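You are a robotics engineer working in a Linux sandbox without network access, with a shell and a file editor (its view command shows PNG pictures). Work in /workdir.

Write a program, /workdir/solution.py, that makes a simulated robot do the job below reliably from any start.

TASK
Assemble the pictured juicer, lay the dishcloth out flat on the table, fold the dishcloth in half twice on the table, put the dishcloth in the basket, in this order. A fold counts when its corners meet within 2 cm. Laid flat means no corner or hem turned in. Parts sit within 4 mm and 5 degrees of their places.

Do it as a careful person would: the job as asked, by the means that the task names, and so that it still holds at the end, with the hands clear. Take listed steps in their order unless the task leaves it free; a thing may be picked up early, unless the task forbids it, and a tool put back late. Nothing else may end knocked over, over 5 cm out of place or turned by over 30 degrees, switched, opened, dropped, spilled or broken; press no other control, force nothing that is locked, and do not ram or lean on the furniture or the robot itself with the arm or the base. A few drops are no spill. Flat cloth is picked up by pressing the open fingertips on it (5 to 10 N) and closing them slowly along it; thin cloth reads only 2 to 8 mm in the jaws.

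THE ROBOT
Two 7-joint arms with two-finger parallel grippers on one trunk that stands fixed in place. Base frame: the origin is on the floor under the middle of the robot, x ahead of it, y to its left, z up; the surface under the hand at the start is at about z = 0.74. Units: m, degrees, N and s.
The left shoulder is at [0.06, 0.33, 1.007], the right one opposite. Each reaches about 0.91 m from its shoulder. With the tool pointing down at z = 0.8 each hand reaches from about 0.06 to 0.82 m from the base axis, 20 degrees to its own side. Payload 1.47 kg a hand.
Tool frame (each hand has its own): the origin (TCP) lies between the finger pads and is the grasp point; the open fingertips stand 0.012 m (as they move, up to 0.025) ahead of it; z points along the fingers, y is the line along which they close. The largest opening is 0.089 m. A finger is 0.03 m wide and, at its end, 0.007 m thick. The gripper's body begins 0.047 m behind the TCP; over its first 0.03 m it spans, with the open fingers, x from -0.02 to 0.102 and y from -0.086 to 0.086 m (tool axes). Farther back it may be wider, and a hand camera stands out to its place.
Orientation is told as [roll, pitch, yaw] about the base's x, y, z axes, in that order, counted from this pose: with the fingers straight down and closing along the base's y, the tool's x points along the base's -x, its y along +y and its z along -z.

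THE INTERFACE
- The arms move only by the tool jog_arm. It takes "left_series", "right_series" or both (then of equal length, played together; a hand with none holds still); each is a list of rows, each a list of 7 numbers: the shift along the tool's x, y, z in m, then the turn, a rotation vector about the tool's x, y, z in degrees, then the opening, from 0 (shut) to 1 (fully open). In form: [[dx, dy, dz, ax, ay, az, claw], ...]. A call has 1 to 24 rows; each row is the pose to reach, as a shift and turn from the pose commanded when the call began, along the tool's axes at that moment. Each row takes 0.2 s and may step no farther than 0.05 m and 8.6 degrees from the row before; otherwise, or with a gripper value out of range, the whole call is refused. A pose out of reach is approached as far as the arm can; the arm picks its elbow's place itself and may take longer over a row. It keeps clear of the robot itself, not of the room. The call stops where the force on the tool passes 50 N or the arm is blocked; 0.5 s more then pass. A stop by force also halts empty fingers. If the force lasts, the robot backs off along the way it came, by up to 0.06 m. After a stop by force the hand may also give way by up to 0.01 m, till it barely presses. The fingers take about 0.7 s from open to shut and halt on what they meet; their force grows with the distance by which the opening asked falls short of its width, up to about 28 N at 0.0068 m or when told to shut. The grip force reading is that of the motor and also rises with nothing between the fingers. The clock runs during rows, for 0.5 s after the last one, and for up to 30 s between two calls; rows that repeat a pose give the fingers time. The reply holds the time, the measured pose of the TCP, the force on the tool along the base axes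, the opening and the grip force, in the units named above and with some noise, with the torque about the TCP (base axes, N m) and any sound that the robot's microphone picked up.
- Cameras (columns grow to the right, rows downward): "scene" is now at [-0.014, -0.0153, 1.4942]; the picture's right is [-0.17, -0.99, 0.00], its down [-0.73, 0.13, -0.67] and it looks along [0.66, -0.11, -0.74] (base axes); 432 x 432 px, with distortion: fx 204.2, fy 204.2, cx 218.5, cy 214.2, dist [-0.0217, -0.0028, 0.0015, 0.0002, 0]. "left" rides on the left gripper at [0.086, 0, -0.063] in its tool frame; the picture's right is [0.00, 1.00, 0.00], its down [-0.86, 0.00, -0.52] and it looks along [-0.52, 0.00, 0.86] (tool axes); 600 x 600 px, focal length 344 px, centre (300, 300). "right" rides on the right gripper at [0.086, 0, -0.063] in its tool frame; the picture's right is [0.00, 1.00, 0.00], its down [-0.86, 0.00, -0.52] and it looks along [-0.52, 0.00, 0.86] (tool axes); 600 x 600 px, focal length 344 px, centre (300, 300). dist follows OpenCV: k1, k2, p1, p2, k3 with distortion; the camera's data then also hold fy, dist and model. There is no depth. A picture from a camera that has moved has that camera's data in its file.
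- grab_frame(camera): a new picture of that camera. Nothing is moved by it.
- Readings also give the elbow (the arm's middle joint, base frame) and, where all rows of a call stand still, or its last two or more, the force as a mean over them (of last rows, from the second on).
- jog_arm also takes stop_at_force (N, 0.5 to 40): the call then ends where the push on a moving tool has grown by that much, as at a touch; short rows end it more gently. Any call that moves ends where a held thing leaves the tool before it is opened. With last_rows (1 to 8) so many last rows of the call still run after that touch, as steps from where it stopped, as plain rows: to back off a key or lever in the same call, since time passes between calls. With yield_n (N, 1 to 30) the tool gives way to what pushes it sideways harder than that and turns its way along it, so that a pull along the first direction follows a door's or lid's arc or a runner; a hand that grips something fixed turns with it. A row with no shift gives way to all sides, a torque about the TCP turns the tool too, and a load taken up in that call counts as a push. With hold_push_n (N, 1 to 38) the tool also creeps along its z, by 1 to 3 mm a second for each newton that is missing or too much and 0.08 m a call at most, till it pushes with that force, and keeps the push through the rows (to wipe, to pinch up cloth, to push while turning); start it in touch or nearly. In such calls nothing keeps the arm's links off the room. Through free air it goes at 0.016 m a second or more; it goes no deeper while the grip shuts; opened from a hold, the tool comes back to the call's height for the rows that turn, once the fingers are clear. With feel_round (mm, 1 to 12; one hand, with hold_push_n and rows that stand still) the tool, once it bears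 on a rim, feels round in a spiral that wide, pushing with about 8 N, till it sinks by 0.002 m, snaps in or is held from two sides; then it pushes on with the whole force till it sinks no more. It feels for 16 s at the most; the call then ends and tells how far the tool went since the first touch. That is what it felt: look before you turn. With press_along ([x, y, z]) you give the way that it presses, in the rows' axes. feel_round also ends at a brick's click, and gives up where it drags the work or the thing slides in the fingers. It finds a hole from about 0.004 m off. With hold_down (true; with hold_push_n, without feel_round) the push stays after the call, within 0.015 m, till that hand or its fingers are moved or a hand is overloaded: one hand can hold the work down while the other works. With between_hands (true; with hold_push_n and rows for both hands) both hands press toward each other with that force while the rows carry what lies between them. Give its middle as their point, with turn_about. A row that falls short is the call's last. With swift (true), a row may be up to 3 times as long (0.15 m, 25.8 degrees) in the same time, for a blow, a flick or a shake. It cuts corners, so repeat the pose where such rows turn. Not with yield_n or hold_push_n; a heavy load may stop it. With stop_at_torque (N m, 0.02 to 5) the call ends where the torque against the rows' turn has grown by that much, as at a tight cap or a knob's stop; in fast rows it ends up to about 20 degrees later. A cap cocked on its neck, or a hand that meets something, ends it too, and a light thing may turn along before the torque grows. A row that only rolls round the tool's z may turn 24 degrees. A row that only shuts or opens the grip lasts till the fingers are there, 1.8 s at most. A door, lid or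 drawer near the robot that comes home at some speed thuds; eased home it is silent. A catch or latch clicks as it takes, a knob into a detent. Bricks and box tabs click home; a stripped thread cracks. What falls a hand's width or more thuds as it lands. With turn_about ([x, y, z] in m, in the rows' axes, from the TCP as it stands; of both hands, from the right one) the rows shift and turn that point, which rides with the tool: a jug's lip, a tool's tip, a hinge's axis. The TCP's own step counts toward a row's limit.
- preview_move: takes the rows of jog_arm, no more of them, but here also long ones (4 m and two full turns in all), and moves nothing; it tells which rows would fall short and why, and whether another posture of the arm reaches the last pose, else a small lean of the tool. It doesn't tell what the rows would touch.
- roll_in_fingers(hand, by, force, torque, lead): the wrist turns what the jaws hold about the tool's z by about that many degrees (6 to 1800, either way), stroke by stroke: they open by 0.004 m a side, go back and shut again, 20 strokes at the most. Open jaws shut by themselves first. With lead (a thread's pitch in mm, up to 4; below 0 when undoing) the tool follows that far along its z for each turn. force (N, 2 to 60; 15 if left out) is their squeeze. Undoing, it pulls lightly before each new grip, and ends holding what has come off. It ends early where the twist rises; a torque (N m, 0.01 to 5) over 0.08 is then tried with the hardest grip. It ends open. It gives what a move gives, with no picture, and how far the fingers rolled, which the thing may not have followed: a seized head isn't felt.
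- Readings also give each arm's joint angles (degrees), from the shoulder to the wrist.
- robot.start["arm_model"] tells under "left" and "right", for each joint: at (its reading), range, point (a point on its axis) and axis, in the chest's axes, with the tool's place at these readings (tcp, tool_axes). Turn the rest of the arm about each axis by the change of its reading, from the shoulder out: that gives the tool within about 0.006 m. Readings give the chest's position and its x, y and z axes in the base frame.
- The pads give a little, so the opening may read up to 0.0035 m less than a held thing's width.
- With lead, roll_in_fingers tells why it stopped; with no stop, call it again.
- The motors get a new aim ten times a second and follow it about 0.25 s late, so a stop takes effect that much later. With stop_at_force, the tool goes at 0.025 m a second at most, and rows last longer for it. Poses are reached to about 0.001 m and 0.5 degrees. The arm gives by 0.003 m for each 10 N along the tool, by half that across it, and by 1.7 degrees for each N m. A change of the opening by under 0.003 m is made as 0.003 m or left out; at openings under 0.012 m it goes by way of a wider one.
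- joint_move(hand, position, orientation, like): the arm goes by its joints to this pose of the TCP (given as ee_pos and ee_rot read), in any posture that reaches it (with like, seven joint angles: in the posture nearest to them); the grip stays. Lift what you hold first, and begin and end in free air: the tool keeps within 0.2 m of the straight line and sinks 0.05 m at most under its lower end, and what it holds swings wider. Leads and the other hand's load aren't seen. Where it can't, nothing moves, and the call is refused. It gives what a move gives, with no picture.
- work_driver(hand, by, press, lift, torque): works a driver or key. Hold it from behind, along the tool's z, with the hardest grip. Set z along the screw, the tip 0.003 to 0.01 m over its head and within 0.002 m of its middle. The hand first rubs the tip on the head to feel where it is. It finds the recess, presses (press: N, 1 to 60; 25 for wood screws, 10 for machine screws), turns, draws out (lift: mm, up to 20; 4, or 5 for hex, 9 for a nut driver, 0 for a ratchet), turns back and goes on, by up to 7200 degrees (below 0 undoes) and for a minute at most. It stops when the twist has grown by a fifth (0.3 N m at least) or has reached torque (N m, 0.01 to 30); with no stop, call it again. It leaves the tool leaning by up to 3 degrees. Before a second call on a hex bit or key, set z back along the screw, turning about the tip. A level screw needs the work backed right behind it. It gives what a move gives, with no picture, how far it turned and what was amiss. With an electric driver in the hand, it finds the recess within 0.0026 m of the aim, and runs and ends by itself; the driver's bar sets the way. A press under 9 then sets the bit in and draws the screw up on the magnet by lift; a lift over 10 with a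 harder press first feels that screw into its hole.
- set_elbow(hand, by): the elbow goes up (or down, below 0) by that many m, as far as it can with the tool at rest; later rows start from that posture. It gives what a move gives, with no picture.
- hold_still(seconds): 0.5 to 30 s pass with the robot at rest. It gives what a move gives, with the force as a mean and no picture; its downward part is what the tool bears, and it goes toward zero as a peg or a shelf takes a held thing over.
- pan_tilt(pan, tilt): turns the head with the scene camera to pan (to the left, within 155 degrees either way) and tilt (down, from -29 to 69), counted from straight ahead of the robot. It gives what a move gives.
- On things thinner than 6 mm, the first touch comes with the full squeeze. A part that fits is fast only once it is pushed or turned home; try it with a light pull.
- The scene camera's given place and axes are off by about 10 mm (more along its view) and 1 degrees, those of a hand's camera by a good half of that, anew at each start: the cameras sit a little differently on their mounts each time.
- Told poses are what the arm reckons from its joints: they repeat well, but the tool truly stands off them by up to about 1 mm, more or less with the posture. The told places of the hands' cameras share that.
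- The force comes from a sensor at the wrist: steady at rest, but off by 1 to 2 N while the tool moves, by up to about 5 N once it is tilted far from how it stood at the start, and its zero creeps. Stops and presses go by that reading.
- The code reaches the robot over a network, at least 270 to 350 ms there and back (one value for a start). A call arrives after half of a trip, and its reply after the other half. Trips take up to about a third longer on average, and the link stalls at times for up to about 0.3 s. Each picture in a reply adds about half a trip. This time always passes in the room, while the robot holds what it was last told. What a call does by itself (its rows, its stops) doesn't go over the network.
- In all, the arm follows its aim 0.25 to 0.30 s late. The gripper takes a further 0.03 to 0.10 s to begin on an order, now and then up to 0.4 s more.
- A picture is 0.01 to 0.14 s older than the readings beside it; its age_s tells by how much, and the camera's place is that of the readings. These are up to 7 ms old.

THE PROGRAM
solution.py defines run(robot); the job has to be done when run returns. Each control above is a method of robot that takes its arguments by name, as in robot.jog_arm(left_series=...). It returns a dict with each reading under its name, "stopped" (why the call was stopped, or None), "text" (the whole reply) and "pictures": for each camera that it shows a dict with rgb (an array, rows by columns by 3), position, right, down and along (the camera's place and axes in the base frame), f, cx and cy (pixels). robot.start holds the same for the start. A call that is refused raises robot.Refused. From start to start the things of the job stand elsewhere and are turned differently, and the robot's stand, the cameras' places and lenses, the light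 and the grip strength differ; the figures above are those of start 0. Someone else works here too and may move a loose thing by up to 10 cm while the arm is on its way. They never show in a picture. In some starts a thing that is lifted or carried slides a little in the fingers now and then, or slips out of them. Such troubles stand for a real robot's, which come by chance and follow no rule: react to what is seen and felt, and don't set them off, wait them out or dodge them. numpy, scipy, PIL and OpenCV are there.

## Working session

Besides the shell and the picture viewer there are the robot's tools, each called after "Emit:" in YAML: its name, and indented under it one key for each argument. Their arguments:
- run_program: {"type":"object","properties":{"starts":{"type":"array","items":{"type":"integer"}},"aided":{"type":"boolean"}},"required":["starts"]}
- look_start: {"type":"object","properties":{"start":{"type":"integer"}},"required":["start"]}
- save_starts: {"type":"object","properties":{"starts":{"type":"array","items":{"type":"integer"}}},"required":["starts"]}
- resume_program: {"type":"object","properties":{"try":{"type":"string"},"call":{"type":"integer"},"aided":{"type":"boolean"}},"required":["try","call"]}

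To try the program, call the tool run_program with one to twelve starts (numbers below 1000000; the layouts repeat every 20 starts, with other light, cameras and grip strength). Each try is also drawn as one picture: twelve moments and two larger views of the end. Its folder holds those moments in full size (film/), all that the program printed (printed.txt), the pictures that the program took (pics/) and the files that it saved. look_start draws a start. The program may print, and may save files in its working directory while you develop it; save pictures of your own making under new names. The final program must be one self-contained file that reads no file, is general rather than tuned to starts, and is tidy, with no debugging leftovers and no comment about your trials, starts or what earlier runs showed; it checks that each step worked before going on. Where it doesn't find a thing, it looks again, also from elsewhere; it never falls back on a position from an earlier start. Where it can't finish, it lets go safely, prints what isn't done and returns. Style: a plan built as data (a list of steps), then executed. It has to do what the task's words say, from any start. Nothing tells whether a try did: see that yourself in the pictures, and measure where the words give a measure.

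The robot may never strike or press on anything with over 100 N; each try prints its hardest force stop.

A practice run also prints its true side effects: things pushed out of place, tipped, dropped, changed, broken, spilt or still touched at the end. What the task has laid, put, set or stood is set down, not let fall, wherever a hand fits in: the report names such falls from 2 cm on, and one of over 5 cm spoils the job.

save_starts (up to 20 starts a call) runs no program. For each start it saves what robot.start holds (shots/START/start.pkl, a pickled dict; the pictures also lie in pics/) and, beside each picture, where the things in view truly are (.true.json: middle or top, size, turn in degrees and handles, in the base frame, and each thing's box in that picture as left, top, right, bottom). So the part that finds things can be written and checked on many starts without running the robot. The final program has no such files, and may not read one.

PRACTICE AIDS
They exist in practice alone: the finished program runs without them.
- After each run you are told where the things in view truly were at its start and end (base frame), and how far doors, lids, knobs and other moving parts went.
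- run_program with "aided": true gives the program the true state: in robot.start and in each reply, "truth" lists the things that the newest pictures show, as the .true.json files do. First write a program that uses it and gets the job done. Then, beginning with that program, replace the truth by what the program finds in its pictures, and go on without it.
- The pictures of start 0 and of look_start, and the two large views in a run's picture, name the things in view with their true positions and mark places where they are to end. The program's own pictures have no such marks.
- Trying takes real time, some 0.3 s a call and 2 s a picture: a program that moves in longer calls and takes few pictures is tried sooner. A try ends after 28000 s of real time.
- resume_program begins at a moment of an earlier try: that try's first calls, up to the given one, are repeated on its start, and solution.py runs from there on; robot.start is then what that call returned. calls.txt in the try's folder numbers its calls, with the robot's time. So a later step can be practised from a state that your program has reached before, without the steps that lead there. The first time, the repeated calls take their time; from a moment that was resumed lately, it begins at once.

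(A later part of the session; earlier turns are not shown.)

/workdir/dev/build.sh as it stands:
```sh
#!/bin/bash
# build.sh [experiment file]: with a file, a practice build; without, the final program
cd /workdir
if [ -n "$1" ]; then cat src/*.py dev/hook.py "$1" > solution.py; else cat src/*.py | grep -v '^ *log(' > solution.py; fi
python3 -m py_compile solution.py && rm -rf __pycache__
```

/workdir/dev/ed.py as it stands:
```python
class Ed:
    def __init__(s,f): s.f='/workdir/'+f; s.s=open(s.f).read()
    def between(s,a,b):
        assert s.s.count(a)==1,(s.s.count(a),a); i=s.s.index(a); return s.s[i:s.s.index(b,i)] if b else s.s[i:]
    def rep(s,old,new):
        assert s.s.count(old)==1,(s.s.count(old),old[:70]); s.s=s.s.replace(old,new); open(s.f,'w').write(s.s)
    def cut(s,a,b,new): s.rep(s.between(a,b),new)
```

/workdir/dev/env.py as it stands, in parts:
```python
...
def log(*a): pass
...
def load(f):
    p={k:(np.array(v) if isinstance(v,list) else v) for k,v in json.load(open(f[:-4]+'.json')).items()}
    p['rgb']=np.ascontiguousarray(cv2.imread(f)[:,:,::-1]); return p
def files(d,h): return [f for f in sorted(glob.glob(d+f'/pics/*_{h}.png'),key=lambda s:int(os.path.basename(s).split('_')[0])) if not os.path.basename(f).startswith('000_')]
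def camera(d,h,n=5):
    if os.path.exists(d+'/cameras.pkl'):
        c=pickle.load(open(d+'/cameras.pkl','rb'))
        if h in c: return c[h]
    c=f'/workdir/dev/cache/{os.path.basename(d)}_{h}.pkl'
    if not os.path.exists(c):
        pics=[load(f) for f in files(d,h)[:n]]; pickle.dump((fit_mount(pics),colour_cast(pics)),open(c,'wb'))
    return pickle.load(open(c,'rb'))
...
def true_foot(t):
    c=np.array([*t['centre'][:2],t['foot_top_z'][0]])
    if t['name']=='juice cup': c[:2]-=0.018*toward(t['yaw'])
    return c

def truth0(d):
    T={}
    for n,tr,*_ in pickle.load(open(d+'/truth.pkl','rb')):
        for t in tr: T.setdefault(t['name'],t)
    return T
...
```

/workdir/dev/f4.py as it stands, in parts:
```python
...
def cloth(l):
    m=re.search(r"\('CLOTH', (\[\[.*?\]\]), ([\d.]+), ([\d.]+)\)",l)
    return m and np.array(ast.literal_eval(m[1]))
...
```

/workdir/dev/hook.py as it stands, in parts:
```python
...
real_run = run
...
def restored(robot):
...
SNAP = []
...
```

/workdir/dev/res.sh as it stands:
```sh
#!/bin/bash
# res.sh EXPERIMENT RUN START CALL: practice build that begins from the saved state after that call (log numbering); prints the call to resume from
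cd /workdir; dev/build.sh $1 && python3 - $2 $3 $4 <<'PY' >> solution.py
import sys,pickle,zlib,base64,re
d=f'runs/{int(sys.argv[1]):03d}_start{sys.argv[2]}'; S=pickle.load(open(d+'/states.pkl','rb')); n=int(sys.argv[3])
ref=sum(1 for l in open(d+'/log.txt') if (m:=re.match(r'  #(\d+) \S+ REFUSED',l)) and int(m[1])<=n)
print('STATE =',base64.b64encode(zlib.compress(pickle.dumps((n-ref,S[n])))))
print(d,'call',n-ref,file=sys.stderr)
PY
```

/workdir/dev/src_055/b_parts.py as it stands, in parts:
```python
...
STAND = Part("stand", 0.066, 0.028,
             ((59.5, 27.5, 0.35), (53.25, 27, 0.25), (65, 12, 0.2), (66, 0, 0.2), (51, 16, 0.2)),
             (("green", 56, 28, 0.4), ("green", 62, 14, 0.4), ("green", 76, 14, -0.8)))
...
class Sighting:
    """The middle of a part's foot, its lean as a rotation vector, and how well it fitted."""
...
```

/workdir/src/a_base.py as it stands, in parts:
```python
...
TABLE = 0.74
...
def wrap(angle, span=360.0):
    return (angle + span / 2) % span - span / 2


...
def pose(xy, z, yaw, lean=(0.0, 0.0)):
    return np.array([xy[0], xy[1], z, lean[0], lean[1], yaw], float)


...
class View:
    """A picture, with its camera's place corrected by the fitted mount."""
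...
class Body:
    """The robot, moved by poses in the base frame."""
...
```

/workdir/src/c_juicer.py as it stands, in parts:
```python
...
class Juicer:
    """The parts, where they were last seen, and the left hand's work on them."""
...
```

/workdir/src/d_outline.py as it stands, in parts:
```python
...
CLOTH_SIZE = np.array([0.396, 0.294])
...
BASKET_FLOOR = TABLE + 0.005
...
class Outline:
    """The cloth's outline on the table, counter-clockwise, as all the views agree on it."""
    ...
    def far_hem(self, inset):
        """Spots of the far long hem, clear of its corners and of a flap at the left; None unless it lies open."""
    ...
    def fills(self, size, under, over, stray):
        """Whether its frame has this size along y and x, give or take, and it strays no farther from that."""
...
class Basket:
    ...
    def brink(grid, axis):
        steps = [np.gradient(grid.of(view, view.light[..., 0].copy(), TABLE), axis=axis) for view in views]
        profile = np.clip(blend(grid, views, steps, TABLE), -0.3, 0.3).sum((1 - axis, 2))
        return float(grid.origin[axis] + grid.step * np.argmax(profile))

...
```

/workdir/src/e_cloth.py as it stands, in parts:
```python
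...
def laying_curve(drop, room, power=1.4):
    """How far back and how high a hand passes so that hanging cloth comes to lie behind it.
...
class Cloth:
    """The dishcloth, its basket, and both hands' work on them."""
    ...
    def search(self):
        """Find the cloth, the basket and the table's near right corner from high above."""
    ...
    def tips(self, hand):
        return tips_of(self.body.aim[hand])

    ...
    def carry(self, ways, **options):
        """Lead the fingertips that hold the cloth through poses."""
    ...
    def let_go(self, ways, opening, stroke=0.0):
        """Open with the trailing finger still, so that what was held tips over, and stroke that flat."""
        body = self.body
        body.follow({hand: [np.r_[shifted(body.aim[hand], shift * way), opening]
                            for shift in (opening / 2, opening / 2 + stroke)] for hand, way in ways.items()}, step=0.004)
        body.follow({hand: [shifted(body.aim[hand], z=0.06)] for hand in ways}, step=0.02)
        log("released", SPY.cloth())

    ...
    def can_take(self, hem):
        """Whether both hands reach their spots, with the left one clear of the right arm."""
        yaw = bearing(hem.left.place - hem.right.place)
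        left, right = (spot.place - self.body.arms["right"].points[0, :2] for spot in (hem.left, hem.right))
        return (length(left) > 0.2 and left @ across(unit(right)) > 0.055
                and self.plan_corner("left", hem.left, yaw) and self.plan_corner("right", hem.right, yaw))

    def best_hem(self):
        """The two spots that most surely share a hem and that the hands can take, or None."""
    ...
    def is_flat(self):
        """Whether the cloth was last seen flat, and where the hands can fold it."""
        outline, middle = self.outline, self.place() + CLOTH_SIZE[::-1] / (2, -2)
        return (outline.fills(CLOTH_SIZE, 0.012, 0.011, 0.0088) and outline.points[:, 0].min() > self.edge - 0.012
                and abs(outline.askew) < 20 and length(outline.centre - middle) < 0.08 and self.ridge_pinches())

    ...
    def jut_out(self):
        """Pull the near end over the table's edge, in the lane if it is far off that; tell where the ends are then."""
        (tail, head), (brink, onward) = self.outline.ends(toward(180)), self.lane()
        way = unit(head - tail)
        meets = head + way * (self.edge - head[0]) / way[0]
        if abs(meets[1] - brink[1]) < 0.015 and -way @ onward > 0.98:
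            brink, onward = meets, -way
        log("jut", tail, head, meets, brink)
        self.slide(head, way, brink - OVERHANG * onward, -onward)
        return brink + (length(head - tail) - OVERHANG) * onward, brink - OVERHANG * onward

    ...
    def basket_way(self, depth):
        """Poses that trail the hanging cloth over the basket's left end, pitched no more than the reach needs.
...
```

```bash
cd /workdir && python3 - <<'EOF'
exec(open('/workdir/dev/ed.py').read())
e=Ed('src/e_cloth.py')
e.rep("if abs(meets[1] - brink[1]) < 0.015 and","if -0.03 < meets[1] - brink[1] < 0.012 and")
EOF
cat > dev/t_state.py <<'EOF'
"""t_state.py RUN START...: the predicates on every look of a run"""
exec(open('/workdir/dev/env.py').read())
import re,types
run=int(sys.argv[1])
for st in sys.argv[2:]:
    d=f'/workdir/runs/{run:03d}_start{st}'; start=pickle.load(open(f'/workdir/shots/{int(st)%20}/start.pkl','rb'))
    b=Body(types.SimpleNamespace(start=start)); J=Juicer(b); T=truth0(d); J.seen[STAND]=Sighting(true_foot(T['juicer stand'])); C=Cloth(b,J)
    F=files(d,'right'); cam=camera(d,'right'); k=0; idx=[]
    L=open(d+'/log.txt').read().split('\n'); total=sum('pic right' in l for l in L); off=len(F)-total; step=''
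    for l in L:
        if 'pic right' in l: k+=1; n=re.match(r'  #(\d+)',l)[1]
        if l.startswith('STEP'): step=l[5:]
        if l.startswith('table'): C.edge,C.end=map(float,l.split()[1:])
        if re.match(r'basket [\d.]+ ',l): C.basket=Basket(np.array(list(map(float,re.search(r'\[(.*?)\]',l)[1].split(',')))),int(re.search(r'yaw=(-?\d+)',l)[1]))
        if l.startswith('look'):
            V=[View(load(F[j+off]),*cam) for j in (k-2,k-1)]
            inb='put the' in step
            O=C.outline=Outline(V,C.basket.centre,z=BASKET_FLOOR+.003) if inb else Outline(V,(0.45,-0.3))
            R=[]; log=lambda *a:R.append(a)
            out=[name for name in ('is_flat','is_strip','is_in_lane','is_packet') if getattr(C,name)()]
            if inb: R.clear(); O.fills(CLOTH_SIZE/2,1,1,1); out+=[np.round(1000*x) for x in R[0][1:]]
            elif 'flat' in step and not out:
                h=O.far_hem(.03); h=h if h and C.can_take(h) else C.best_hem()
                out.append(h and (np.round(h.left.place,2),np.round(h.right.place,2),round(float(h.share),2),bool(h.long)))
            print(st,n,step[:22],round(O.openness,2),*out)
EOF
time python3 dev/t_state.py 55 82 94 95 99 91 2>&1 | sed 's/array//g'
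```

```text
82 177 lay the dishcloth out  0.44 (([ 0.42, -0.1 ]), ([ 0.62, -0.24]), 0.52, False)
82 211 lay the dishcloth out  0.94 (([ 0.57, -0.12]), ([ 0.6 , -0.42]), 0.69, True)
82 243 lay the dishcloth out  1.0 is_flat
82 263 fold the dishcloth onc 0.5 is_strip
82 275 fold the dishcloth aga 0.45
82 287 fold the dishcloth aga 0.48
82 292 fold the dishcloth aga 0.5 is_strip is_in_lane
82 315 fold the dishcloth aga 0.26 is_packet
82 347 put the dishcloth in t 0.26 [ 2. -3. -2. 13.] [9. 4. 2. 7.] 6.0
94 174 lay the dishcloth out  0.42 (([ 0.44, -0.28]), ([ 0.62, -0.45]), 0.52, False)
94 208 lay the dishcloth out  0.86 (([ 0.55, -0.19]), ([ 0.53, -0.5 ]), 0.62, True)
94 240 lay the dishcloth out  0.99 is_flat
94 272 lay the dishcloth out  1.0 is_flat
94 292 fold the dishcloth onc 0.5 is_strip
94 304 fold the dishcloth aga 0.42
94 316 fold the dishcloth aga 0.45
94 321 fold the dishcloth aga 0.5 is_strip is_in_lane
94 344 fold the dishcloth aga 0.25 is_packet
94 388 put the dishcloth in t 0.25 [  5.   2. -12.   1.] [6. 3. 1. 4.] 4.0
95 177 lay the dishcloth out  0.37 (([ 0.44, -0.12]), ([ 0.63, -0.25]), 0.37, False)
95 211 lay the dishcloth out  0.61 (([ 0.32, -0.08]), ([ 0.61, -0.23]), 0.62, True)
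95 245 lay the dishcloth out  0.7 (([ 0.5 , -0.08]), ([ 0.54, -0.39]), 0.61, True)
95 279 lay the dishcloth out  0.61 (([ 0.58, -0.06]), ([ 0.57, -0.28]), 0.52, True)
95 313 lay the dishcloth out  0.92 (([ 0.56, -0.08]), ([ 0.56, -0.41]), 0.52, True)
95 345 lay the dishcloth out  1.0 is_flat
95 364 fold the dishcloth onc 0.49 is_strip
95 373 lay the dishcloth out  0.49 is_strip
95 406 lay the dishcloth out  0.48 (([ 0.5 , -0.18]), ([ 0.45, -0.43]), 0.86, True)
95 440 lay the dishcloth out  0.53 (([ 0.29, -0.05]), ([ 0.51, -0.11]), 0.8, False)
99 167 lay the dishcloth out  0.43 (([ 0.36, -0.2 ]), ([ 0.3 , -0.41]), 0.2, True)
99 213 lay the dishcloth out  0.6 (([ 0.2 , -0.03]), ([ 0.23, -0.27]), 0.89, False)
99 247 lay the dishcloth out  0.32 (([ 0.29, -0.32]), ([ 0.44, -0.46]), 0.86, False)
99 283 lay the dishcloth out  0.71 (([ 0.23, -0.03]), ([ 0.23, -0.41]), 0.5, True)
99 336 lay the dishcloth out  0.6 (([ 0.44, -0.05]), ([ 0.45, -0.43]), 0.41, True)
99 369 lay the dishcloth out  0.99 is_flat
99 403 lay the dishcloth out  0.97 (([ 0.5 , -0.05]), ([ 0.54, -0.38]), 0.58, True)
99 435 lay the dishcloth out  0.99 is_flat
99 440 lay the dishcloth out  0.99 is_flat
91 162 lay the dishcloth out  0.38 (([ 0.27, -0.26]), ([ 0.51, -0.31]), 0.39, False)
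91 196 lay the dishcloth out  0.88 (([ 0.49, -0.22]), ([ 0.52, -0.49]), 0.76, True)
91 228 lay the dishcloth out  0.69 (([ 0.42, -0.12]), ([ 0.41, -0.51]), 0.54, True)
91 258 lay the dishcloth out  0.66 (([ 0.43, -0.13]), ([ 0.44, -0.43]), 0.0, True)
91 292 lay the dishcloth out  0.98 (([ 0.49, -0.2 ]), ([ 0.49, -0.54]), 0.5, True)
91 324 lay the dishcloth out  0.99 is_flat
91 344 fold the dishcloth onc 0.5 is_strip
91 356 fold the dishcloth aga 0.41
91 368 fold the dishcloth aga 0.47
91 373 fold the dishcloth aga 0.49 is_strip is_in_lane
91 396 fold the dishcloth aga 0.25 is_packet
91 428 put the dishcloth in t 0.26 [ 3. -2. -1.  8.] [8. 3. 2. 4.] 6.0
real	0m24.284s
user	0m21.704s
sys	0m3.222s
```

```bash
cd /workdir && python3 - <<'EOF'
exec(open('/workdir/dev/ed.py').read())
e=Ed('src/e_cloth.py')
e.rep("outline.fills(CLOTH_SIZE, 0.012, 0.011, 0.0088)","outline.fills(CLOTH_SIZE, 0.0095, 0.011, 0.0088)")
EOF
grep -n -A14 "^basket way" runs/055_start82/log.txt | tail -22 | cut -c1-170
cat > dev/x17.py <<'EOF'
def full(robot):
    global SETBACKS
    SETBACKS = 3; SNAP.append('right')
    shake = Cloth.shake_out; rounds = []
    def limited(*a):
        rounds.append(1)
        if len(rounds) > 8: raise RuntimeError('rounds')
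        shake(*a)
    Cloth.shake_out = limited
    real_run(robot)
def experiment(robot):
    if robot.start['time_s'] < 1: return full(robot)
    SNAP.append('right')
    b, J, C = restored(robot)
    laying, way = C.basket_way(0.021)
    def mid(): SPY.snap(); log('mid', SPY.cloth())
    start, rise = C.tips("right"), laying[0][2] - TABLE
    lifting = [pose(start[:2] + (back, 0), start[2] + up, start[5], start[3:5] * (1 - up / rise)) for back, up in laying_curve(rise, 0.13)[::-1]]
    for part in (lifting[:6], lifting[6:10], lifting[10:]):
        C.carry({"right": part}, step=0.02, wait=2); mid()
    a = C.tips("right"); e = laying[0].copy(); e[5] = a[5] + wrap(e[5] - a[5])
    for s in (0.33, 0.66, 1):
        C.carry({"right": [a + s * (e - a)]}, step=0.02, wait=3); mid()
    for part in (laying[1:6], laying[6:9], laying[9:12], laying[12:]):
        C.carry({"right": part}, step=0.03); mid()
    C.let_go({"right": way}, 0.03, 0.01)
EOF
```

```text
467:basket way 0 1
468-  #328 732.1 jog_a 18  r [0.2452, -0.5413, 0.8099] [-45.3, -0.2, 92.1] F[0.1, 0.4, -0.2] w0.0847   
469-  #329 pic right
470-  #330 736.5 jog_a 15  r [0.2987, -0.5398, 0.7795] [-45.0, -0.1, 92.1] F[-0.2, 0.7, -0.7] w0.0847   
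471-  #331 740.0 jog_a 13  r [0.2613, -0.5405, 0.7612] [-45.9, 0.1, 92.2] F[2.86, 0.64, 9.26] w0.0063   
472-scooped 0.0063 ('CLOTH', [[0.446, -0.463, 0.744], [0.445, -0.464, 0.746], [0.446, -0.465, 0.746], [0.445, -0.464, 0.741]], 0.25, 0.76)
473-  #332 pic right
474:basket way 0 1
475-  #333 746.3 jog_a 24  r [0.4072, -0.5406, 0.9722] [-4.0, 0.0, 92.0] F[-0.1, 0.2, -0.8] w0.0049   
476-  #334 752.1 jog_a 24  r [0.7123, -0.1923, 0.9877] [-29.3, 1.2, -175.2] F[0.1, 0.4, -1.0] w0.0049   
477-  #335 753.8 jog_a 4  r [0.7244, -0.1779, 0.9886] [-30.4, 2.6, -172.0] F[0.29, 0.61, -0.69] w0.0049   
478-over ('CLOTH', [[0.687, -0.167, 0.788], [0.681, -0.157, 0.791], [0.671, -0.168, 0.798], [0.696, -0.175, 0.788]], 0.07, 0.991)
479-  #336 pic right
480-  #337 758.9 jog_a 18  r [0.756, -0.3637, 0.7856] [-4.1, 0.0, -171.0] F[-0.1, 0.6, -0.2] w0.0049   
481-laid ('CLOTH', [[0.668, -0.208, 0.747], [0.665, -0.211, 0.748], [0.656, -0.218, 0.748], [0.675, -0.21, 0.746]], 0.24, 0.787)
482-  #338 pic right
483-  #339 762.4 jog_a 7  r [0.7599, -0.3881, 0.7851] [-4.2, -0.1, -171.0] F[0.0, 0.4, -0.3] w0.0301   
484-  #340 764.1 jog_a 3  r [0.7595, -0.3879, 0.8464] [-4.1, 0.0, -171.0] F[0.2, 0.4, -0.3] w0.0301   
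485-released ('CLOTH', [[0.668, -0.208, 0.747], [0.665, -0.211, 0.748], [0.656, -0.218, 0.748], [0.675, -0.21, 0.746]], 0.27, 0.766)
486-  #341 pic right
487-  #342 767.8 jog_a 8  r [0.6697, -0.3808, 1.0885] [-4.2, -0.1, -171.0] F[0.0, 0.2, -0.4] w0.0301   
488-  #343 771.1 joint 0  r [0.6431, -0.3839, 1.0891] [-0.1, 41.1, 179.8] F[0.1, 0.5, -0.9] w0.0301   
```

```bash
cd /workdir && dev/res.sh dev/x17.py 55 82 331 && python3 -m py_compile solution.py
```

```text
runs/055_start82 call 331
```

Emit:
run_program:
  starts: [108,109,119,111,107,106,114,115,102,100,105,112]
  aided: true

```text
start 108: the program ran to its end; ended at 770 s after 356 calls; force stops 0; side effects: none; picture: runs/056_start108/film.png
truly, at the start (base frame, m): juicer stand middle [0.386, 0.048, 0.754], turned -89.0 degrees; juice cup middle [0.471, 0.43, 0.781], turned 10.0 degrees; pip strainer middle [0.295, 0.425, 0.757], turned -90.0 degrees; pulp sieve middle [0.53, 0.093, 0.753], turned 83.0 degrees; lemon cone middle [0.357, 0.305, 0.771], turned -90.0 degrees; dust dome middle [0.474, 0.285, 0.778], turned -90.0 degrees; lime cone middle [0.297, 0.257, 0.761], turned -90.0 degrees; dome grip middle [0.262, 0.322, 0.755], turned -90.0 degrees; dishcloth middle [0.362, -0.259, 0.752], its own corners [[0.523, -0.241, 0.741], [0.454, -0.385, 0.741], [0.238, -0.25, 0.741], [0.302, -0.087, 0.741]], 47% lying open; table top [0.585, 0.265, 0.74], turned 90.0 degrees; linen tray top [0.656, -0.336, 0.745], turned -109.0 degrees; draining tray middle [0.383, 0.357, 0.746], turned -90.0 degrees; basket middle [0.656, -0.336, 0.76], turned -109.0 degrees; leaflet middle [0.718, 0.111, 0.873], turned -96.0 degrees
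truly, at the end (base frame, m): juicer stand middle [0.386, 0.045, 0.754], turned -96.0 degrees; juice cup middle [0.387, 0.028, 0.793], turned -88.0 degrees; pip strainer middle [0.387, 0.046, 0.832], turned 168.0 degrees; pulp sieve middle [0.386, 0.046, 0.836], turned 93.0 degrees; lemon cone middle [0.355, 0.033, 0.86], turned 52.0 degrees; dust dome middle [0.474, 0.285, 0.778], turned -90.0 degrees; lime cone middle [0.387, 0.046, 0.84], turned -168.0 degrees; dome grip middle [0.262, 0.322, 0.755], turned -90.0 degrees; dishcloth middle [0.362, -0.259, 0.752], its own corners [[0.523, -0.241, 0.741], [0.454, -0.385, 0.741], [0.238, -0.25, 0.741], [0.302, -0.087, 0.741]], 47% lying open; table top [0.585, 0.265, 0.74], turned 90.0 degrees; linen tray top [0.656, -0.336, 0.745], turned -109.0 degrees; leaflet middle [0.718, 0.111, 0.873], turned -96.0 degrees; draining tray middle [0.383, 0.357, 0.746], turned -90.0 degrees
could not fit the lemon cone: the lime cone is not to be seen standing anywhere
could not fit the lemon cone: the lemon cone is not to be seen standing anywhere
could not fit the lemon cone: the lemon cone is not to be seen standing anywhere
could not fit the lemon cone: the lemon cone is not to be seen standing anywhere
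not done: fit the lemon cone; fit the dome; fit the grip; find the dishcloth and the basket; lay the dishcloth out flat; fold the dishcloth once; turn the dishcloth to the table's edge; fold the dishcloth again; draw the basket near; put the dishcloth in the basket; slide the basket back; take the hands clear

start 109: the program ran to its end; ended at 911 s after 390 calls; force stops 0; side effects: none; picture: runs/056_start109/film.png
truly, at the start (base frame, m): juicer stand middle [0.295, 0.149, 0.754], turned 10.0 degrees; juice cup middle [0.473, 0.539, 0.781], turned 5.0 degrees; pip strainer middle [0.298, 0.548, 0.757], turned -95.0 degrees; pulp sieve middle [0.498, 0.202, 0.753], turned -2.0 degrees; lemon cone middle [0.35, 0.423, 0.771], turned -95.0 degrees; dust dome middle [0.465, 0.394, 0.778], turned -95.0 degrees; lime cone middle [0.286, 0.381, 0.761], turned -95.0 degrees; dome grip middle [0.257, 0.447, 0.755], turned -95.0 degrees; dishcloth middle [0.376, -0.181, 0.755], its own corners [[0.505, -0.173, 0.741], [0.451, -0.309, 0.741], [0.264, -0.155, 0.741], [0.333, -0.008, 0.741]], 42% lying open; table top [0.585, 0.365, 0.74], turned 90.0 degrees; linen tray top [0.695, -0.234, 0.745], turned -62.0 degrees; leaflet middle [0.713, 0.235, 0.873], turned -91.0 degrees; draining tray middle [0.38, 0.473, 0.746], turned -95.0 degrees; basket middle [0.695, -0.234, 0.76], turned -62.0 degrees
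truly, at the end (base frame, m): juicer stand middle [0.296, 0.148, 0.754], turned 9.0 degrees; juice cup middle [0.303, 0.164, 0.793], turned 67.0 degrees; pip strainer middle [0.297, 0.146, 0.832], turned -57.0 degrees; pulp sieve middle [0.298, 0.145, 0.836], turned 82.0 degrees; lemon cone middle [0.298, 0.146, 0.85], turned -163.0 degrees; dust dome middle [0.298, 0.146, 0.869], turned -46.0 degrees; dome grip middle [0.298, 0.146, 0.902], turned -50.0 degrees; dishcloth middle [0.693, -0.223, 0.749], its own corners [[0.591, -0.164, 0.748], [0.589, -0.164, 0.749], [0.582, -0.181, 0.749], [0.593, -0.165, 0.746]], 28% lying open; table top [0.585, 0.365, 0.74], turned 90.0 degrees; linen tray top [0.696, -0.234, 0.745], turned -63.0 degrees; draining tray middle [0.379, 0.473, 0.746], turned -95.0 degrees
done

start 119: the program ran to its end; ended at 1115 s after 493 calls; force stops 0; side effects: none; picture: runs/056_start119/film.png
truly, at the start (base frame, m): juicer stand middle [0.413, 0.077, 0.754], turned -124.0 degrees; juice cup middle [0.533, 0.435, 0.781], turned 10.0 degrees; pip strainer middle [0.357, 0.43, 0.757], turned -90.0 degrees; pulp sieve middle [0.576, 0.105, 0.753], turned 104.0 degrees; lemon cone middle [0.42, 0.31, 0.771], turned -90.0 degrees; dust dome middle [0.537, 0.29, 0.778], turned -90.0 degrees; lime cone middle [0.36, 0.262, 0.761], turned -90.0 degrees; dome grip middle [0.325, 0.326, 0.755], turned -90.0 degrees; dishcloth middle [0.445, -0.348, 0.752], its own corners [[0.573, -0.275, 0.741], [0.535, -0.451, 0.741], [0.328, -0.372, 0.741], [0.359, -0.2, 0.741]], 45% lying open; table top [0.635, 0.265, 0.74], turned 90.0 degrees; linen tray top [0.683, -0.264, 0.745], turned -93.0 degrees; draining tray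 middle [0.445, 0.362, 0.746], turned -90.0 degrees; basket middle [0.683, -0.264, 0.76], turned -93.0 degrees; leaflet middle [0.765, 0.131, 0.873], turned -87.0 degrees
truly, at the end (base frame, m): juicer stand middle [0.413, 0.077, 0.754], turned -124.0 degrees; juice cup middle [0.415, 0.059, 0.793], turned -88.0 degrees; pip strainer middle [0.414, 0.076, 0.832], turned 168.0 degrees; pulp sieve middle [0.414, 0.075, 0.836], turned 93.0 degrees; lemon cone middle [0.414, 0.075, 0.85], turned 48.0 degrees; dust dome middle [0.413, 0.076, 0.869], turned -177.0 degrees; dome grip middle [0.413, 0.076, 0.902], turned -177.0 degrees; dishcloth middle [0.6, -0.257, 0.749], its own corners [[0.533, -0.164, 0.746], [0.538, -0.158, 0.754], [0.538, -0.153, 0.749], [0.535, -0.159, 0.748]], 26% lying open; table top [0.635, 0.265, 0.74], turned 90.0 degrees; linen tray top [0.6, -0.263, 0.745], turned -93.0 degrees; draining tray middle [0.445, 0.362, 0.746], turned -90.0 degrees
done

start 111: the program ran to its end; ended at 893 s after 380 calls; force stops 0; side effects: none; picture: runs/056_start111/film.png
truly, at the start (base frame, m): juicer stand middle [0.308, -0.037, 0.754], turned -59.0 degrees; juice cup middle [0.465, 0.34, 0.781], turned 11.0 degrees; pip strainer middle [0.289, 0.33, 0.757], turned -89.0 degrees; pulp sieve middle [0.478, -0.001, 0.753], turned -6.0 degrees; lemon cone middle [0.355, 0.212, 0.771], turned -89.0 degrees; dust dome middle [0.473, 0.195, 0.778], turned -89.0 degrees; lime cone middle [0.296, 0.162, 0.761], turned -89.0 degrees; dome grip middle [0.26, 0.225, 0.755], turned -89.0 degrees; dishcloth middle [0.39, -0.387, 0.757], its own corners [[0.493, -0.309, 0.741], [0.507, -0.481, 0.741], [0.284, -0.439,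 0.742], [0.269, -0.26, 0.741]], 41% lying open; table top [0.585, 0.165, 0.74], turned 90.0 degrees; linen tray top [0.706, -0.408, 0.745], turned -86.0 degrees; leaflet middle [0.717, -0.022, 0.873], turned -93.0 degrees; draining tray middle [0.379, 0.264, 0.746], turned -89.0 degrees
truly, at the end (base frame, m): juicer stand middle [0.308, -0.037, 0.754], turned -59.0 degrees; juice cup middle [0.31, -0.055, 0.793], turned -86.0 degrees; pip strainer middle [0.308, -0.038, 0.832], turned 145.0 degrees; pulp sieve middle [0.309, -0.037, 0.836], turned 97.0 degrees; lemon cone middle [0.309, -0.037, 0.85], turned -20.0 degrees; dust dome middle [0.307, -0.038, 0.869], turned -158.0 degrees; dome grip middle [0.307, -0.038, 0.902], turned -149.0 degrees; dishcloth middle [0.708, -0.399, 0.749], its own corners [[0.638, -0.305, 0.748], [0.635, -0.305, 0.749], [0.624, -0.314, 0.749], [0.642, -0.305, 0.746]], 27% lying open; table top [0.585, 0.165, 0.74], turned 90.0 degrees; linen tray top [0.708, -0.408, 0.745], turned -87.0 degrees
done

start 107: the program ran to its end; ended at 1190 s after 488 calls; force stops 0; side effects: none; picture: runs/056_start107/film.png
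truly, at the start (base frame, m): juicer stand middle [0.309, -0.029, 0.754], turned -41.0 degrees; juice cup middle [0.483, 0.335, 0.781], turned 10.0 degrees; pip strainer middle [0.285, 0.326, 0.757], turned -76.0 degrees; pulp sieve middle [0.484, 0.0, 0.753], turned 141.0 degrees; lemon cone middle [0.37, 0.21, 0.771], turned -90.0 degrees; dust dome middle [0.487, 0.19, 0.778], turned -90.0 degrees; lime cone middle [0.31, 0.162, 0.761], turned -90.0 degrees; dome grip middle [0.275, 0.226, 0.755], turned -90.0 degrees; dishcloth middle [0.393, -0.446, 0.753], its own corners [[0.54, -0.395, 0.741], [0.481, -0.569, 0.741], [0.271, -0.444, 0.741], [0.318, -0.287, 0.741]], 44% lying open; table top [0.585, 0.165, 0.74], turned 90.0 degrees; linen tray top [0.698, -0.414, 0.745], turned -78.0 degrees; draining tray middle [0.395, 0.262, 0.746], turned -90.0 degrees; leaflet middle [0.705, 0.111, 0.873], turned -94.0 degrees
truly, at the end (base frame, m): juicer stand middle [0.309, -0.029, 0.754], turned -41.0 degrees; juice cup middle [0.309, -0.049, 0.793], turned -90.0 degrees; pip strainer middle [0.31, -0.032, 0.832], turned -155.0 degrees; pulp sieve middle [0.31, -0.033, 0.836], turned 101.0 degrees; lemon cone middle [0.31, -0.032, 0.85], turned -28.0 degrees; dust dome middle [0.311, -0.032, 0.869], turned -164.0 degrees; dome grip middle [0.311, -0.032, 0.902], turned -149.0 degrees; dishcloth middle [0.698, -0.401, 0.749], its own corners [[0.615, -0.32, 0.748], [0.612, -0.32, 0.749], [0.602, -0.334, 0.747], [0.616, -0.325, 0.746]], 28% lying open; table top [0.585, 0.165, 0.74], turned 90.0 degrees; linen tray top [0.7, -0.41, 0.745], turned -78.0 degrees
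done

start 106: the program ran to its end; ended at 1009 s after 432 calls; force stops 0; side effects: none; picture: runs/056_start106/film.png
truly, at the start (base frame, m): juicer stand middle [0.442, -0.045, 0.754], turned -112.0 degrees; juice cup middle [0.583, 0.335, 0.781], turned 10.0 degrees; pip strainer middle [0.407, 0.33, 0.757], turned -90.0 degrees; pulp sieve middle [0.615, -0.029, 0.753], turned -109.0 degrees; lemon cone middle [0.47, 0.21, 0.771], turned -90.0 degrees; dust dome middle [0.587, 0.19, 0.778], turned -90.0 degrees; lime cone middle [0.41, 0.162, 0.761], turned -90.0 degrees; dome grip middle [0.375, 0.226, 0.755], turned -90.0 degrees; dishcloth middle [0.471, -0.455, 0.75], its own corners [[0.592, -0.414, 0.741], [0.554, -0.567, 0.741], [0.348, -0.469, 0.741], [0.396, -0.295, 0.741]], 45% lying open; table top [0.685, 0.165, 0.74], turned 90.0 degrees; linen tray top [0.85, -0.393, 0.745], turned -72.0 degrees; draining tray middle [0.495, 0.262, 0.746], turned -90.0 degrees; leaflet middle [0.809, 0.028, 0.873], turned -86.0 degrees
truly, at the end (base frame, m): juicer stand middle [0.442, -0.046, 0.754], turned -112.0 degrees; juice cup middle [0.443, -0.066, 0.793], turned -87.0 degrees; pip strainer middle [0.441, -0.048, 0.832], turned -177.0 degrees; pulp sieve middle [0.442, -0.048, 0.836], turned -87.0 degrees; lemon cone middle [0.441, -0.047, 0.85], turned -33.0 degrees; dust dome middle [0.44, -0.048, 0.869], turned -161.0 degrees; dome grip middle [0.44, -0.048, 0.902], turned -161.0 degrees; dishcloth middle [0.449, -0.402, 0.743], its own corners [[0.312, -0.304, 0.741], [0.306, -0.581, 0.75], [0.574, -0.593, 0.741], [0.575, -0.218, 0.758]], 87% lying open; table top [0.685, 0.165, 0.74], turned 90.0 degrees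; linen tray top [0.85, -0.393, 0.745], turned -72.0 degrees
RuntimeError: rounds

start 114: the program ran to its end; ended at 1780 s after 776 calls; force stops 0; side effects: none; picture: runs/056_start114/film.png
truly, at the start (base frame, m): juicer stand middle [0.407, -0.016, 0.754], turned 102.0 degrees; juice cup middle [0.572, 0.338, 0.781], turned 15.0 degrees; pip strainer middle [0.397, 0.317, 0.757], turned -85.0 degrees; pulp sieve middle [0.581, 0.02, 0.753], turned 16.0 degrees; lemon cone middle [0.47, 0.203, 0.771], turned -85.0 degrees; dust dome middle [0.588, 0.193, 0.778], turned -85.0 degrees; lime cone middle [0.415, 0.15, 0.761], turned -85.0 degrees; dome grip middle [0.374, 0.211, 0.755], turned -85.0 degrees; dishcloth middle [0.469, -0.451, 0.752], its own corners [[0.62, -0.45, 0.741], [0.521, -0.569, 0.742], [0.386, -0.416, 0.741], [0.437, -0.276, 0.741]], 43% lying open; table top [0.685, 0.165, 0.74], turned 90.0 degrees; linen tray top [0.869, -0.412, 0.745], turned -61.0 degrees; draining tray middle [0.491, 0.257, 0.746], turned -85.0 degrees
truly, at the end (base frame, m): juicer stand middle [0.407, -0.016, 0.754], turned 102.0 degrees; juice cup middle [0.41, -0.035, 0.793], turned -87.0 degrees; pip strainer middle [0.41, -0.016, 0.832], turned -168.0 degrees; pulp sieve middle [0.41, -0.016, 0.836], turned 96.0 degrees; lemon cone middle [0.41, -0.016, 0.85], turned -18.0 degrees; dust dome middle [0.411, -0.017, 0.869], turned -157.0 degrees; dome grip middle [0.411, -0.017, 0.902], turned -163.0 degrees; dishcloth middle [0.392, -0.339, 0.743], its own corners [[0.37, -0.096, 0.744], [0.59, -0.409, 0.76], [0.355, -0.58, 0.746], [0.432, -0.246, 0.747]], 73% lying open; table top [0.685, 0.165, 0.74], turned 90.0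 degrees; linen tray top [0.823, -0.409, 0.745], turned -99.0 degrees
could not put the dishcloth in the basket: the dishcloth has moved
could not put the dishcloth in the basket: the dishcloth has moved
RuntimeError: rounds

start 115: the program ran to its end; ended at 1153 s after 479 calls; force stops 0; side effects: none; picture: runs/056_start115/film.png
truly, at the start (base frame, m): juicer stand middle [0.445, 0.125, 0.754], turned 157.0 degrees; juice cup middle [0.583, 0.485, 0.781], turned 10.0 degrees; pip strainer middle [0.407, 0.48, 0.757], turned -90.0 degrees; pulp sieve middle [0.608, 0.15, 0.753], turned 68.0 degrees; lemon cone middle [0.47, 0.36, 0.771], turned -90.0 degrees; dust dome middle [0.587, 0.34, 0.778], turned -90.0 degrees; lime cone middle [0.41, 0.312, 0.761], turned -90.0 degrees; dome grip middle [0.375, 0.376, 0.755], turned -90.0 degrees; dishcloth middle [0.495, -0.279, 0.757], its own corners [[0.625, -0.249, 0.741], [0.574, -0.412, 0.741], [0.396, -0.264, 0.743], [0.439, -0.12, 0.741]], 39% lying open; table top [0.685, 0.315, 0.74], turned 90.0 degrees; linen tray top [0.882, -0.25, 0.745], turned -74.0 degrees; draining tray middle [0.495, 0.412, 0.746], turned -90.0 degrees
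truly, at the end (base frame, m): juicer stand middle [0.434, 0.12, 0.754], turned 147.0 degrees; juice cup middle [0.435, 0.102, 0.793], turned -88.0 degrees; pip strainer middle [0.435, 0.12, 0.832], turned 155.0 degrees; pulp sieve middle [0.435, 0.119, 0.836], turned -85.0 degrees; lemon cone middle [0.435, 0.12, 0.85], turned 50.0 degrees; dust dome middle [0.436, 0.12, 0.869], turned -177.0 degrees; dome grip middle [0.436, 0.12, 0.902], turned 167.0 degrees; dishcloth middle [0.425, -0.236, 0.745], its own corners [[0.331, -0.179, 0.741], [0.308, -0.443, 0.743], [0.598, -0.386, 0.741], [0.497, -0.071, 0.741]], 74% lying open; table top [0.685, 0.315, 0.74], turned 90.0 degrees; linen tray top [0.882, -0.25, 0.745], turned -74.0 degrees; draining tray middle [0.495, 0.412, 0.746], turned -90.0 degrees
RuntimeError: rounds

start 102: the program ran to its end; ended at 892 s after 385 calls; force stops 0; side effects: none; picture: runs/056_start102/film.png
truly, at the start (base frame, m): juicer stand middle [0.43, 0.047, 0.754], turned -60.0 degrees; juice cup middle [0.573, 0.429, 0.781], turned 12.0 degrees; pip strainer middle [0.398, 0.419, 0.757], turned -88.0 degrees; pulp sieve middle [0.64, 0.087, 0.753], turned 80.0 degrees; lemon cone middle [0.464, 0.301, 0.771], turned -88.0 degrees; dust dome middle [0.582, 0.284, 0.778], turned -88.0 degrees; lime cone middle [0.405, 0.251, 0.761], turned -88.0 degrees; dome grip middle [0.369, 0.314, 0.755], turned -88.0 degrees; dishcloth middle [0.467, -0.27, 0.755], its own corners [[0.623, -0.24, 0.741], [0.557, -0.403, 0.741], [0.338, -0.27, 0.741], [0.417, -0.104, 0.741]], 45% lying open; table top [0.685, 0.265, 0.74], turned 90.0 degrees; linen tray top [0.742, -0.302, 0.745], turned -81.0 degrees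; draining tray middle [0.488, 0.353, 0.746], turned -88.0 degrees
truly, at the end (base frame, m): juicer stand middle [0.43, 0.047, 0.754], turned -60.0 degrees; juice cup middle [0.431, 0.03, 0.793], turned -88.0 degrees; pip strainer middle [0.431, 0.049, 0.832], turned 168.0 degrees; pulp sieve middle [0.431, 0.05, 0.836], turned 92.0 degrees; lemon cone middle [0.431, 0.05, 0.85], turned 48.0 degrees; dust dome middle [0.431, 0.05, 0.869], turned -177.0 degrees; dome grip middle [0.431, 0.05, 0.902], turned -177.0 degrees; dishcloth middle [0.741, -0.3, 0.749], its own corners [[0.659, -0.216, 0.748], [0.658, -0.217, 0.75], [0.652, -0.224, 0.75], [0.661, -0.218, 0.746]], 27% lying open; table top [0.685, 0.265, 0.74], turned 90.0 degrees; linen tray top [0.744, -0.308, 0.745], turned -82.0 degrees
done

start 100: the program ran to its end; ended at 953 s after 404 calls; force stops 0; side effects: none; picture: runs/056_start100/film.png
truly, at the start (base frame, m): juicer stand middle [0.383, -0.042, 0.754], turned -106.0 degrees; juice cup middle [0.483, 0.335, 0.781], turned 10.0 degrees; pip strainer middle [0.307, 0.33, 0.757], turned -90.0 degrees; pulp sieve middle [0.546, 0.028, 0.753], turned 111.0 degrees; lemon cone middle [0.37, 0.21, 0.771], turned -90.0 degrees; dust dome middle [0.487, 0.19, 0.778], turned -90.0 degrees; lime cone middle [0.31, 0.162, 0.761], turned -90.0 degrees; dome grip middle [0.275, 0.226, 0.755], turned -90.0 degrees; dishcloth middle [0.365, -0.425, 0.756], its own corners [[0.492, -0.39, 0.741], [0.434, -0.548, 0.741], [0.263, -0.408, 0.741], [0.329, -0.265, 0.741]], 42% lying open; table top [0.585, 0.165, 0.74], turned 90.0 degrees; linen tray top [0.771, -0.402, 0.745], turned -116.0 degrees; draining tray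 middle [0.395, 0.262, 0.746], turned -90.0 degrees; leaflet middle [0.715, 0.02, 0.873], turned -90.0 degrees
truly, at the end (base frame, m): juicer stand middle [0.383, -0.042, 0.754], turned -106.0 degrees; juice cup middle [0.385, -0.06, 0.793], turned -88.0 degrees; pip strainer middle [0.385, -0.042, 0.832], turned -179.0 degrees; pulp sieve middle [0.385, -0.04, 0.836], turned -89.0 degrees; lemon cone middle [0.386, -0.042, 0.85], turned -28.0 degrees; dust dome middle [0.385, -0.041, 0.869], turned -164.0 degrees; dome grip middle [0.385, -0.041, 0.902], turned -149.0 degrees; dishcloth middle [0.78, -0.395, 0.749], its own corners [[0.764, -0.284, 0.746], [0.765, -0.284, 0.754], [0.773, -0.274, 0.749], [0.77, -0.277, 0.746]], 27% lying open; table top [0.585, 0.165, 0.74], turned 90.0 degrees; linen tray top [0.771, -0.404, 0.745], turned -117.0 degrees
done

start 105: the program ran to its end; ended at 906 s after 371 calls; force stops 0; side effects: none; picture: runs/056_start105/film.png
truly, at the start (base frame, m): juicer stand middle [0.329, 0.007, 0.754], turned 159.0 degrees; juice cup middle [0.483, 0.385, 0.781], turned 10.0 degrees; pip strainer middle [0.296, 0.394, 0.757], turned -15.0 degrees; pulp sieve middle [0.526, 0.059, 0.753], turned 56.0 degrees; lemon cone middle [0.37, 0.26, 0.771], turned -90.0 degrees; dust dome middle [0.487, 0.24, 0.778], turned -90.0 degrees; lime cone middle [0.31, 0.212, 0.761], turned -90.0 degrees; dome grip middle [0.275, 0.276, 0.755], turned -90.0 degrees; dishcloth middle [0.371, -0.365, 0.751], its own corners [[0.5, -0.371, 0.741], [0.404, -0.5, 0.741], [0.272, -0.328, 0.747], [0.355, -0.192, 0.741]], 45% lying open; table top [0.585, 0.215, 0.74], turned 90.0 degrees; linen tray top [0.793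, -0.354, 0.745], turned -73.0 degrees; draining tray middle [0.395, 0.312, 0.746], turned -90.0 degrees; leaflet middle [0.714, 0.083, 0.873], turned -91.0 degrees
truly, at the end (base frame, m): juicer stand middle [0.329, 0.007, 0.754], turned 159.0 degrees; juice cup middle [0.331, -0.011, 0.793], turned -81.0 degrees; pip strainer middle [0.329, 0.006, 0.832], turned -102.0 degrees; pulp sieve middle [0.328, 0.005, 0.836], turned 107.0 degrees; lemon cone middle [0.329, 0.005, 0.85], turned 46.0 degrees; dust dome middle [0.329, 0.005, 0.869], turned -164.0 degrees; dome grip middle [0.329, 0.005, 0.902], turned -164.0 degrees; dishcloth middle [0.793, -0.345, 0.749], its own corners [[0.704, -0.27, 0.748], [0.701, -0.272, 0.75], [0.696, -0.28, 0.752], [0.705, -0.273, 0.746]], 27% lying open; table top [0.585, 0.215, 0.74], turned 90.0 degrees; linen tray top [0.793, -0.352, 0.745], turned -72.0 degrees
done

start 112: the program ran to its end; ended at 868 s after 380 calls; force stops 0; side effects: none; picture: runs/056_start112/film.png
truly, at the start (base frame, m): juicer stand middle [0.337, -0.003, 0.754], turned -83.0 degrees; juice cup middle [0.523, 0.33, 0.781], turned 10.0 degrees; pip strainer middle [0.347, 0.324, 0.757], turned -90.0 degrees; pulp sieve middle [0.51, 0.025, 0.753], turned 112.0 degrees; lemon cone middle [0.411, 0.204, 0.771], turned -90.0 degrees; dust dome middle [0.528, 0.185, 0.778], turned -90.0 degrees; lime cone middle [0.351, 0.156, 0.761], turned -90.0 degrees; dome grip middle [0.315, 0.219, 0.755], turned -90.0 degrees; dishcloth middle [0.414, -0.378, 0.75], its own corners [[0.549, -0.38, 0.741], [0.46, -0.517, 0.741], [0.3, -0.353, 0.741], [0.391, -0.206, 0.741]], 44% lying open; table top [0.635, 0.165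, 0.74], turned 90.0 degrees; draining tray middle [0.435, 0.256, 0.746], turned -90.0 degrees; leaflet middle [0.761, 0.007, 0.873], turned -94.0 degrees
truly, at the end (base frame, m): juicer stand middle [0.337, -0.003, 0.754], turned -83.0 degrees; juice cup middle [0.337, -0.022, 0.793], turned -89.0 degrees; pip strainer middle [0.337, -0.004, 0.832], turned -179.0 degrees; pulp sieve middle [0.337, -0.005, 0.836], turned -89.0 degrees; lemon cone middle [0.337, -0.004, 0.85], turned -29.0 degrees; dust dome middle [0.337, -0.004, 0.869], turned -164.0 degrees; dome grip middle [0.337, -0.004, 0.902], turned -149.0 degrees; dishcloth middle [0.371, -0.528, 0.735], its own corners [[0.563, -0.463, 0.741], [0.229, -0.458, 0.679], [0.217, -0.456, 0.681], [0.559, -0.458, 0.747]], 45% lying open; table top [0.635, 0.165, 0.74], turned 90.0 degrees; linen tray top [0.819, -0.398, 0.745], turned -94.0 degrees
could not fold the dishcloth again: the right hand is held up on its way
could not fold the dishcloth again: the right hand is held up on its way
could not fold the dishcloth again: the right hand is held up on its way
could not fold the dishcloth again: the right hand is held up on its way
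not done: fold the dishcloth again; draw the basket near; put the dishcloth in the basket; slide the basket back; take the hands clear
```

Emit:
resume_program:
  try: "055_start82"
  call: 331
  aided: true

```text
start 82: the program ran to its end; ended at 775 s after 22 calls; force stops 0; side effects: none; picture: runs/057_start82/film.png
truly, at the start (base frame, m): juicer stand middle [0.43, 0.047, 0.754], turned -60.0 degrees; juice cup middle [0.573, 0.429, 0.781], turned 12.0 degrees; pip strainer middle [0.397, 0.419, 0.757], turned -88.0 degrees; pulp sieve middle [0.64, 0.087, 0.753], turned 80.0 degrees; lemon cone middle [0.464, 0.301, 0.771], turned -88.0 degrees; dust dome middle [0.581, 0.284, 0.778], turned -88.0 degrees; lime cone middle [0.405, 0.251, 0.761], turned -88.0 degrees; dome grip middle [0.368, 0.314, 0.755], turned -88.0 degrees; dishcloth middle [0.467, -0.27, 0.755], its own corners [[0.623, -0.24, 0.741], [0.557, -0.403, 0.741], [0.338, -0.27, 0.741], [0.417, -0.104, 0.741]], 45% lying open; table top [0.685, 0.265, 0.74], turned 90.0 degrees; linen tray top [0.742, -0.302, 0.745], turned -81.0 degrees; draining tray middle [0.487, 0.354, 0.746], turned -88.0 degrees; basket middle [0.742, -0.302, 0.76], turned -81.0 degrees
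truly, at the end (base frame, m): juicer stand middle [0.43, 0.047, 0.754], turned -60.0 degrees; juice cup middle [0.43, 0.028, 0.793], turned -90.0 degrees; pip strainer middle [0.43, 0.045, 0.832], turned 168.0 degrees; pulp sieve middle [0.431, 0.045, 0.836], turned 91.0 degrees; lemon cone middle [0.43, 0.043, 0.85], turned 46.0 degrees; dust dome middle [0.43, 0.044, 0.869], turned -178.0 degrees; lime cone middle [0.43, 0.045, 0.84], turned 165.0 degrees; dome grip middle [0.43, 0.044, 0.902], turned -177.0 degrees; dishcloth middle [0.745, -0.297, 0.749], its own corners [[0.667, -0.208, 0.748], [0.666, -0.21, 0.749], [0.653, -0.221, 0.746], [0.677, -0.209, 0.746]], 27% lying open; table top [0.685, 0.265, 0.74], turned 90.0 degrees; linen tray top [0.742, -0.302, 0.745], turned -81.0 degrees; basket middle [0.742, -0.302, 0.76], turned -81.0 degrees
```

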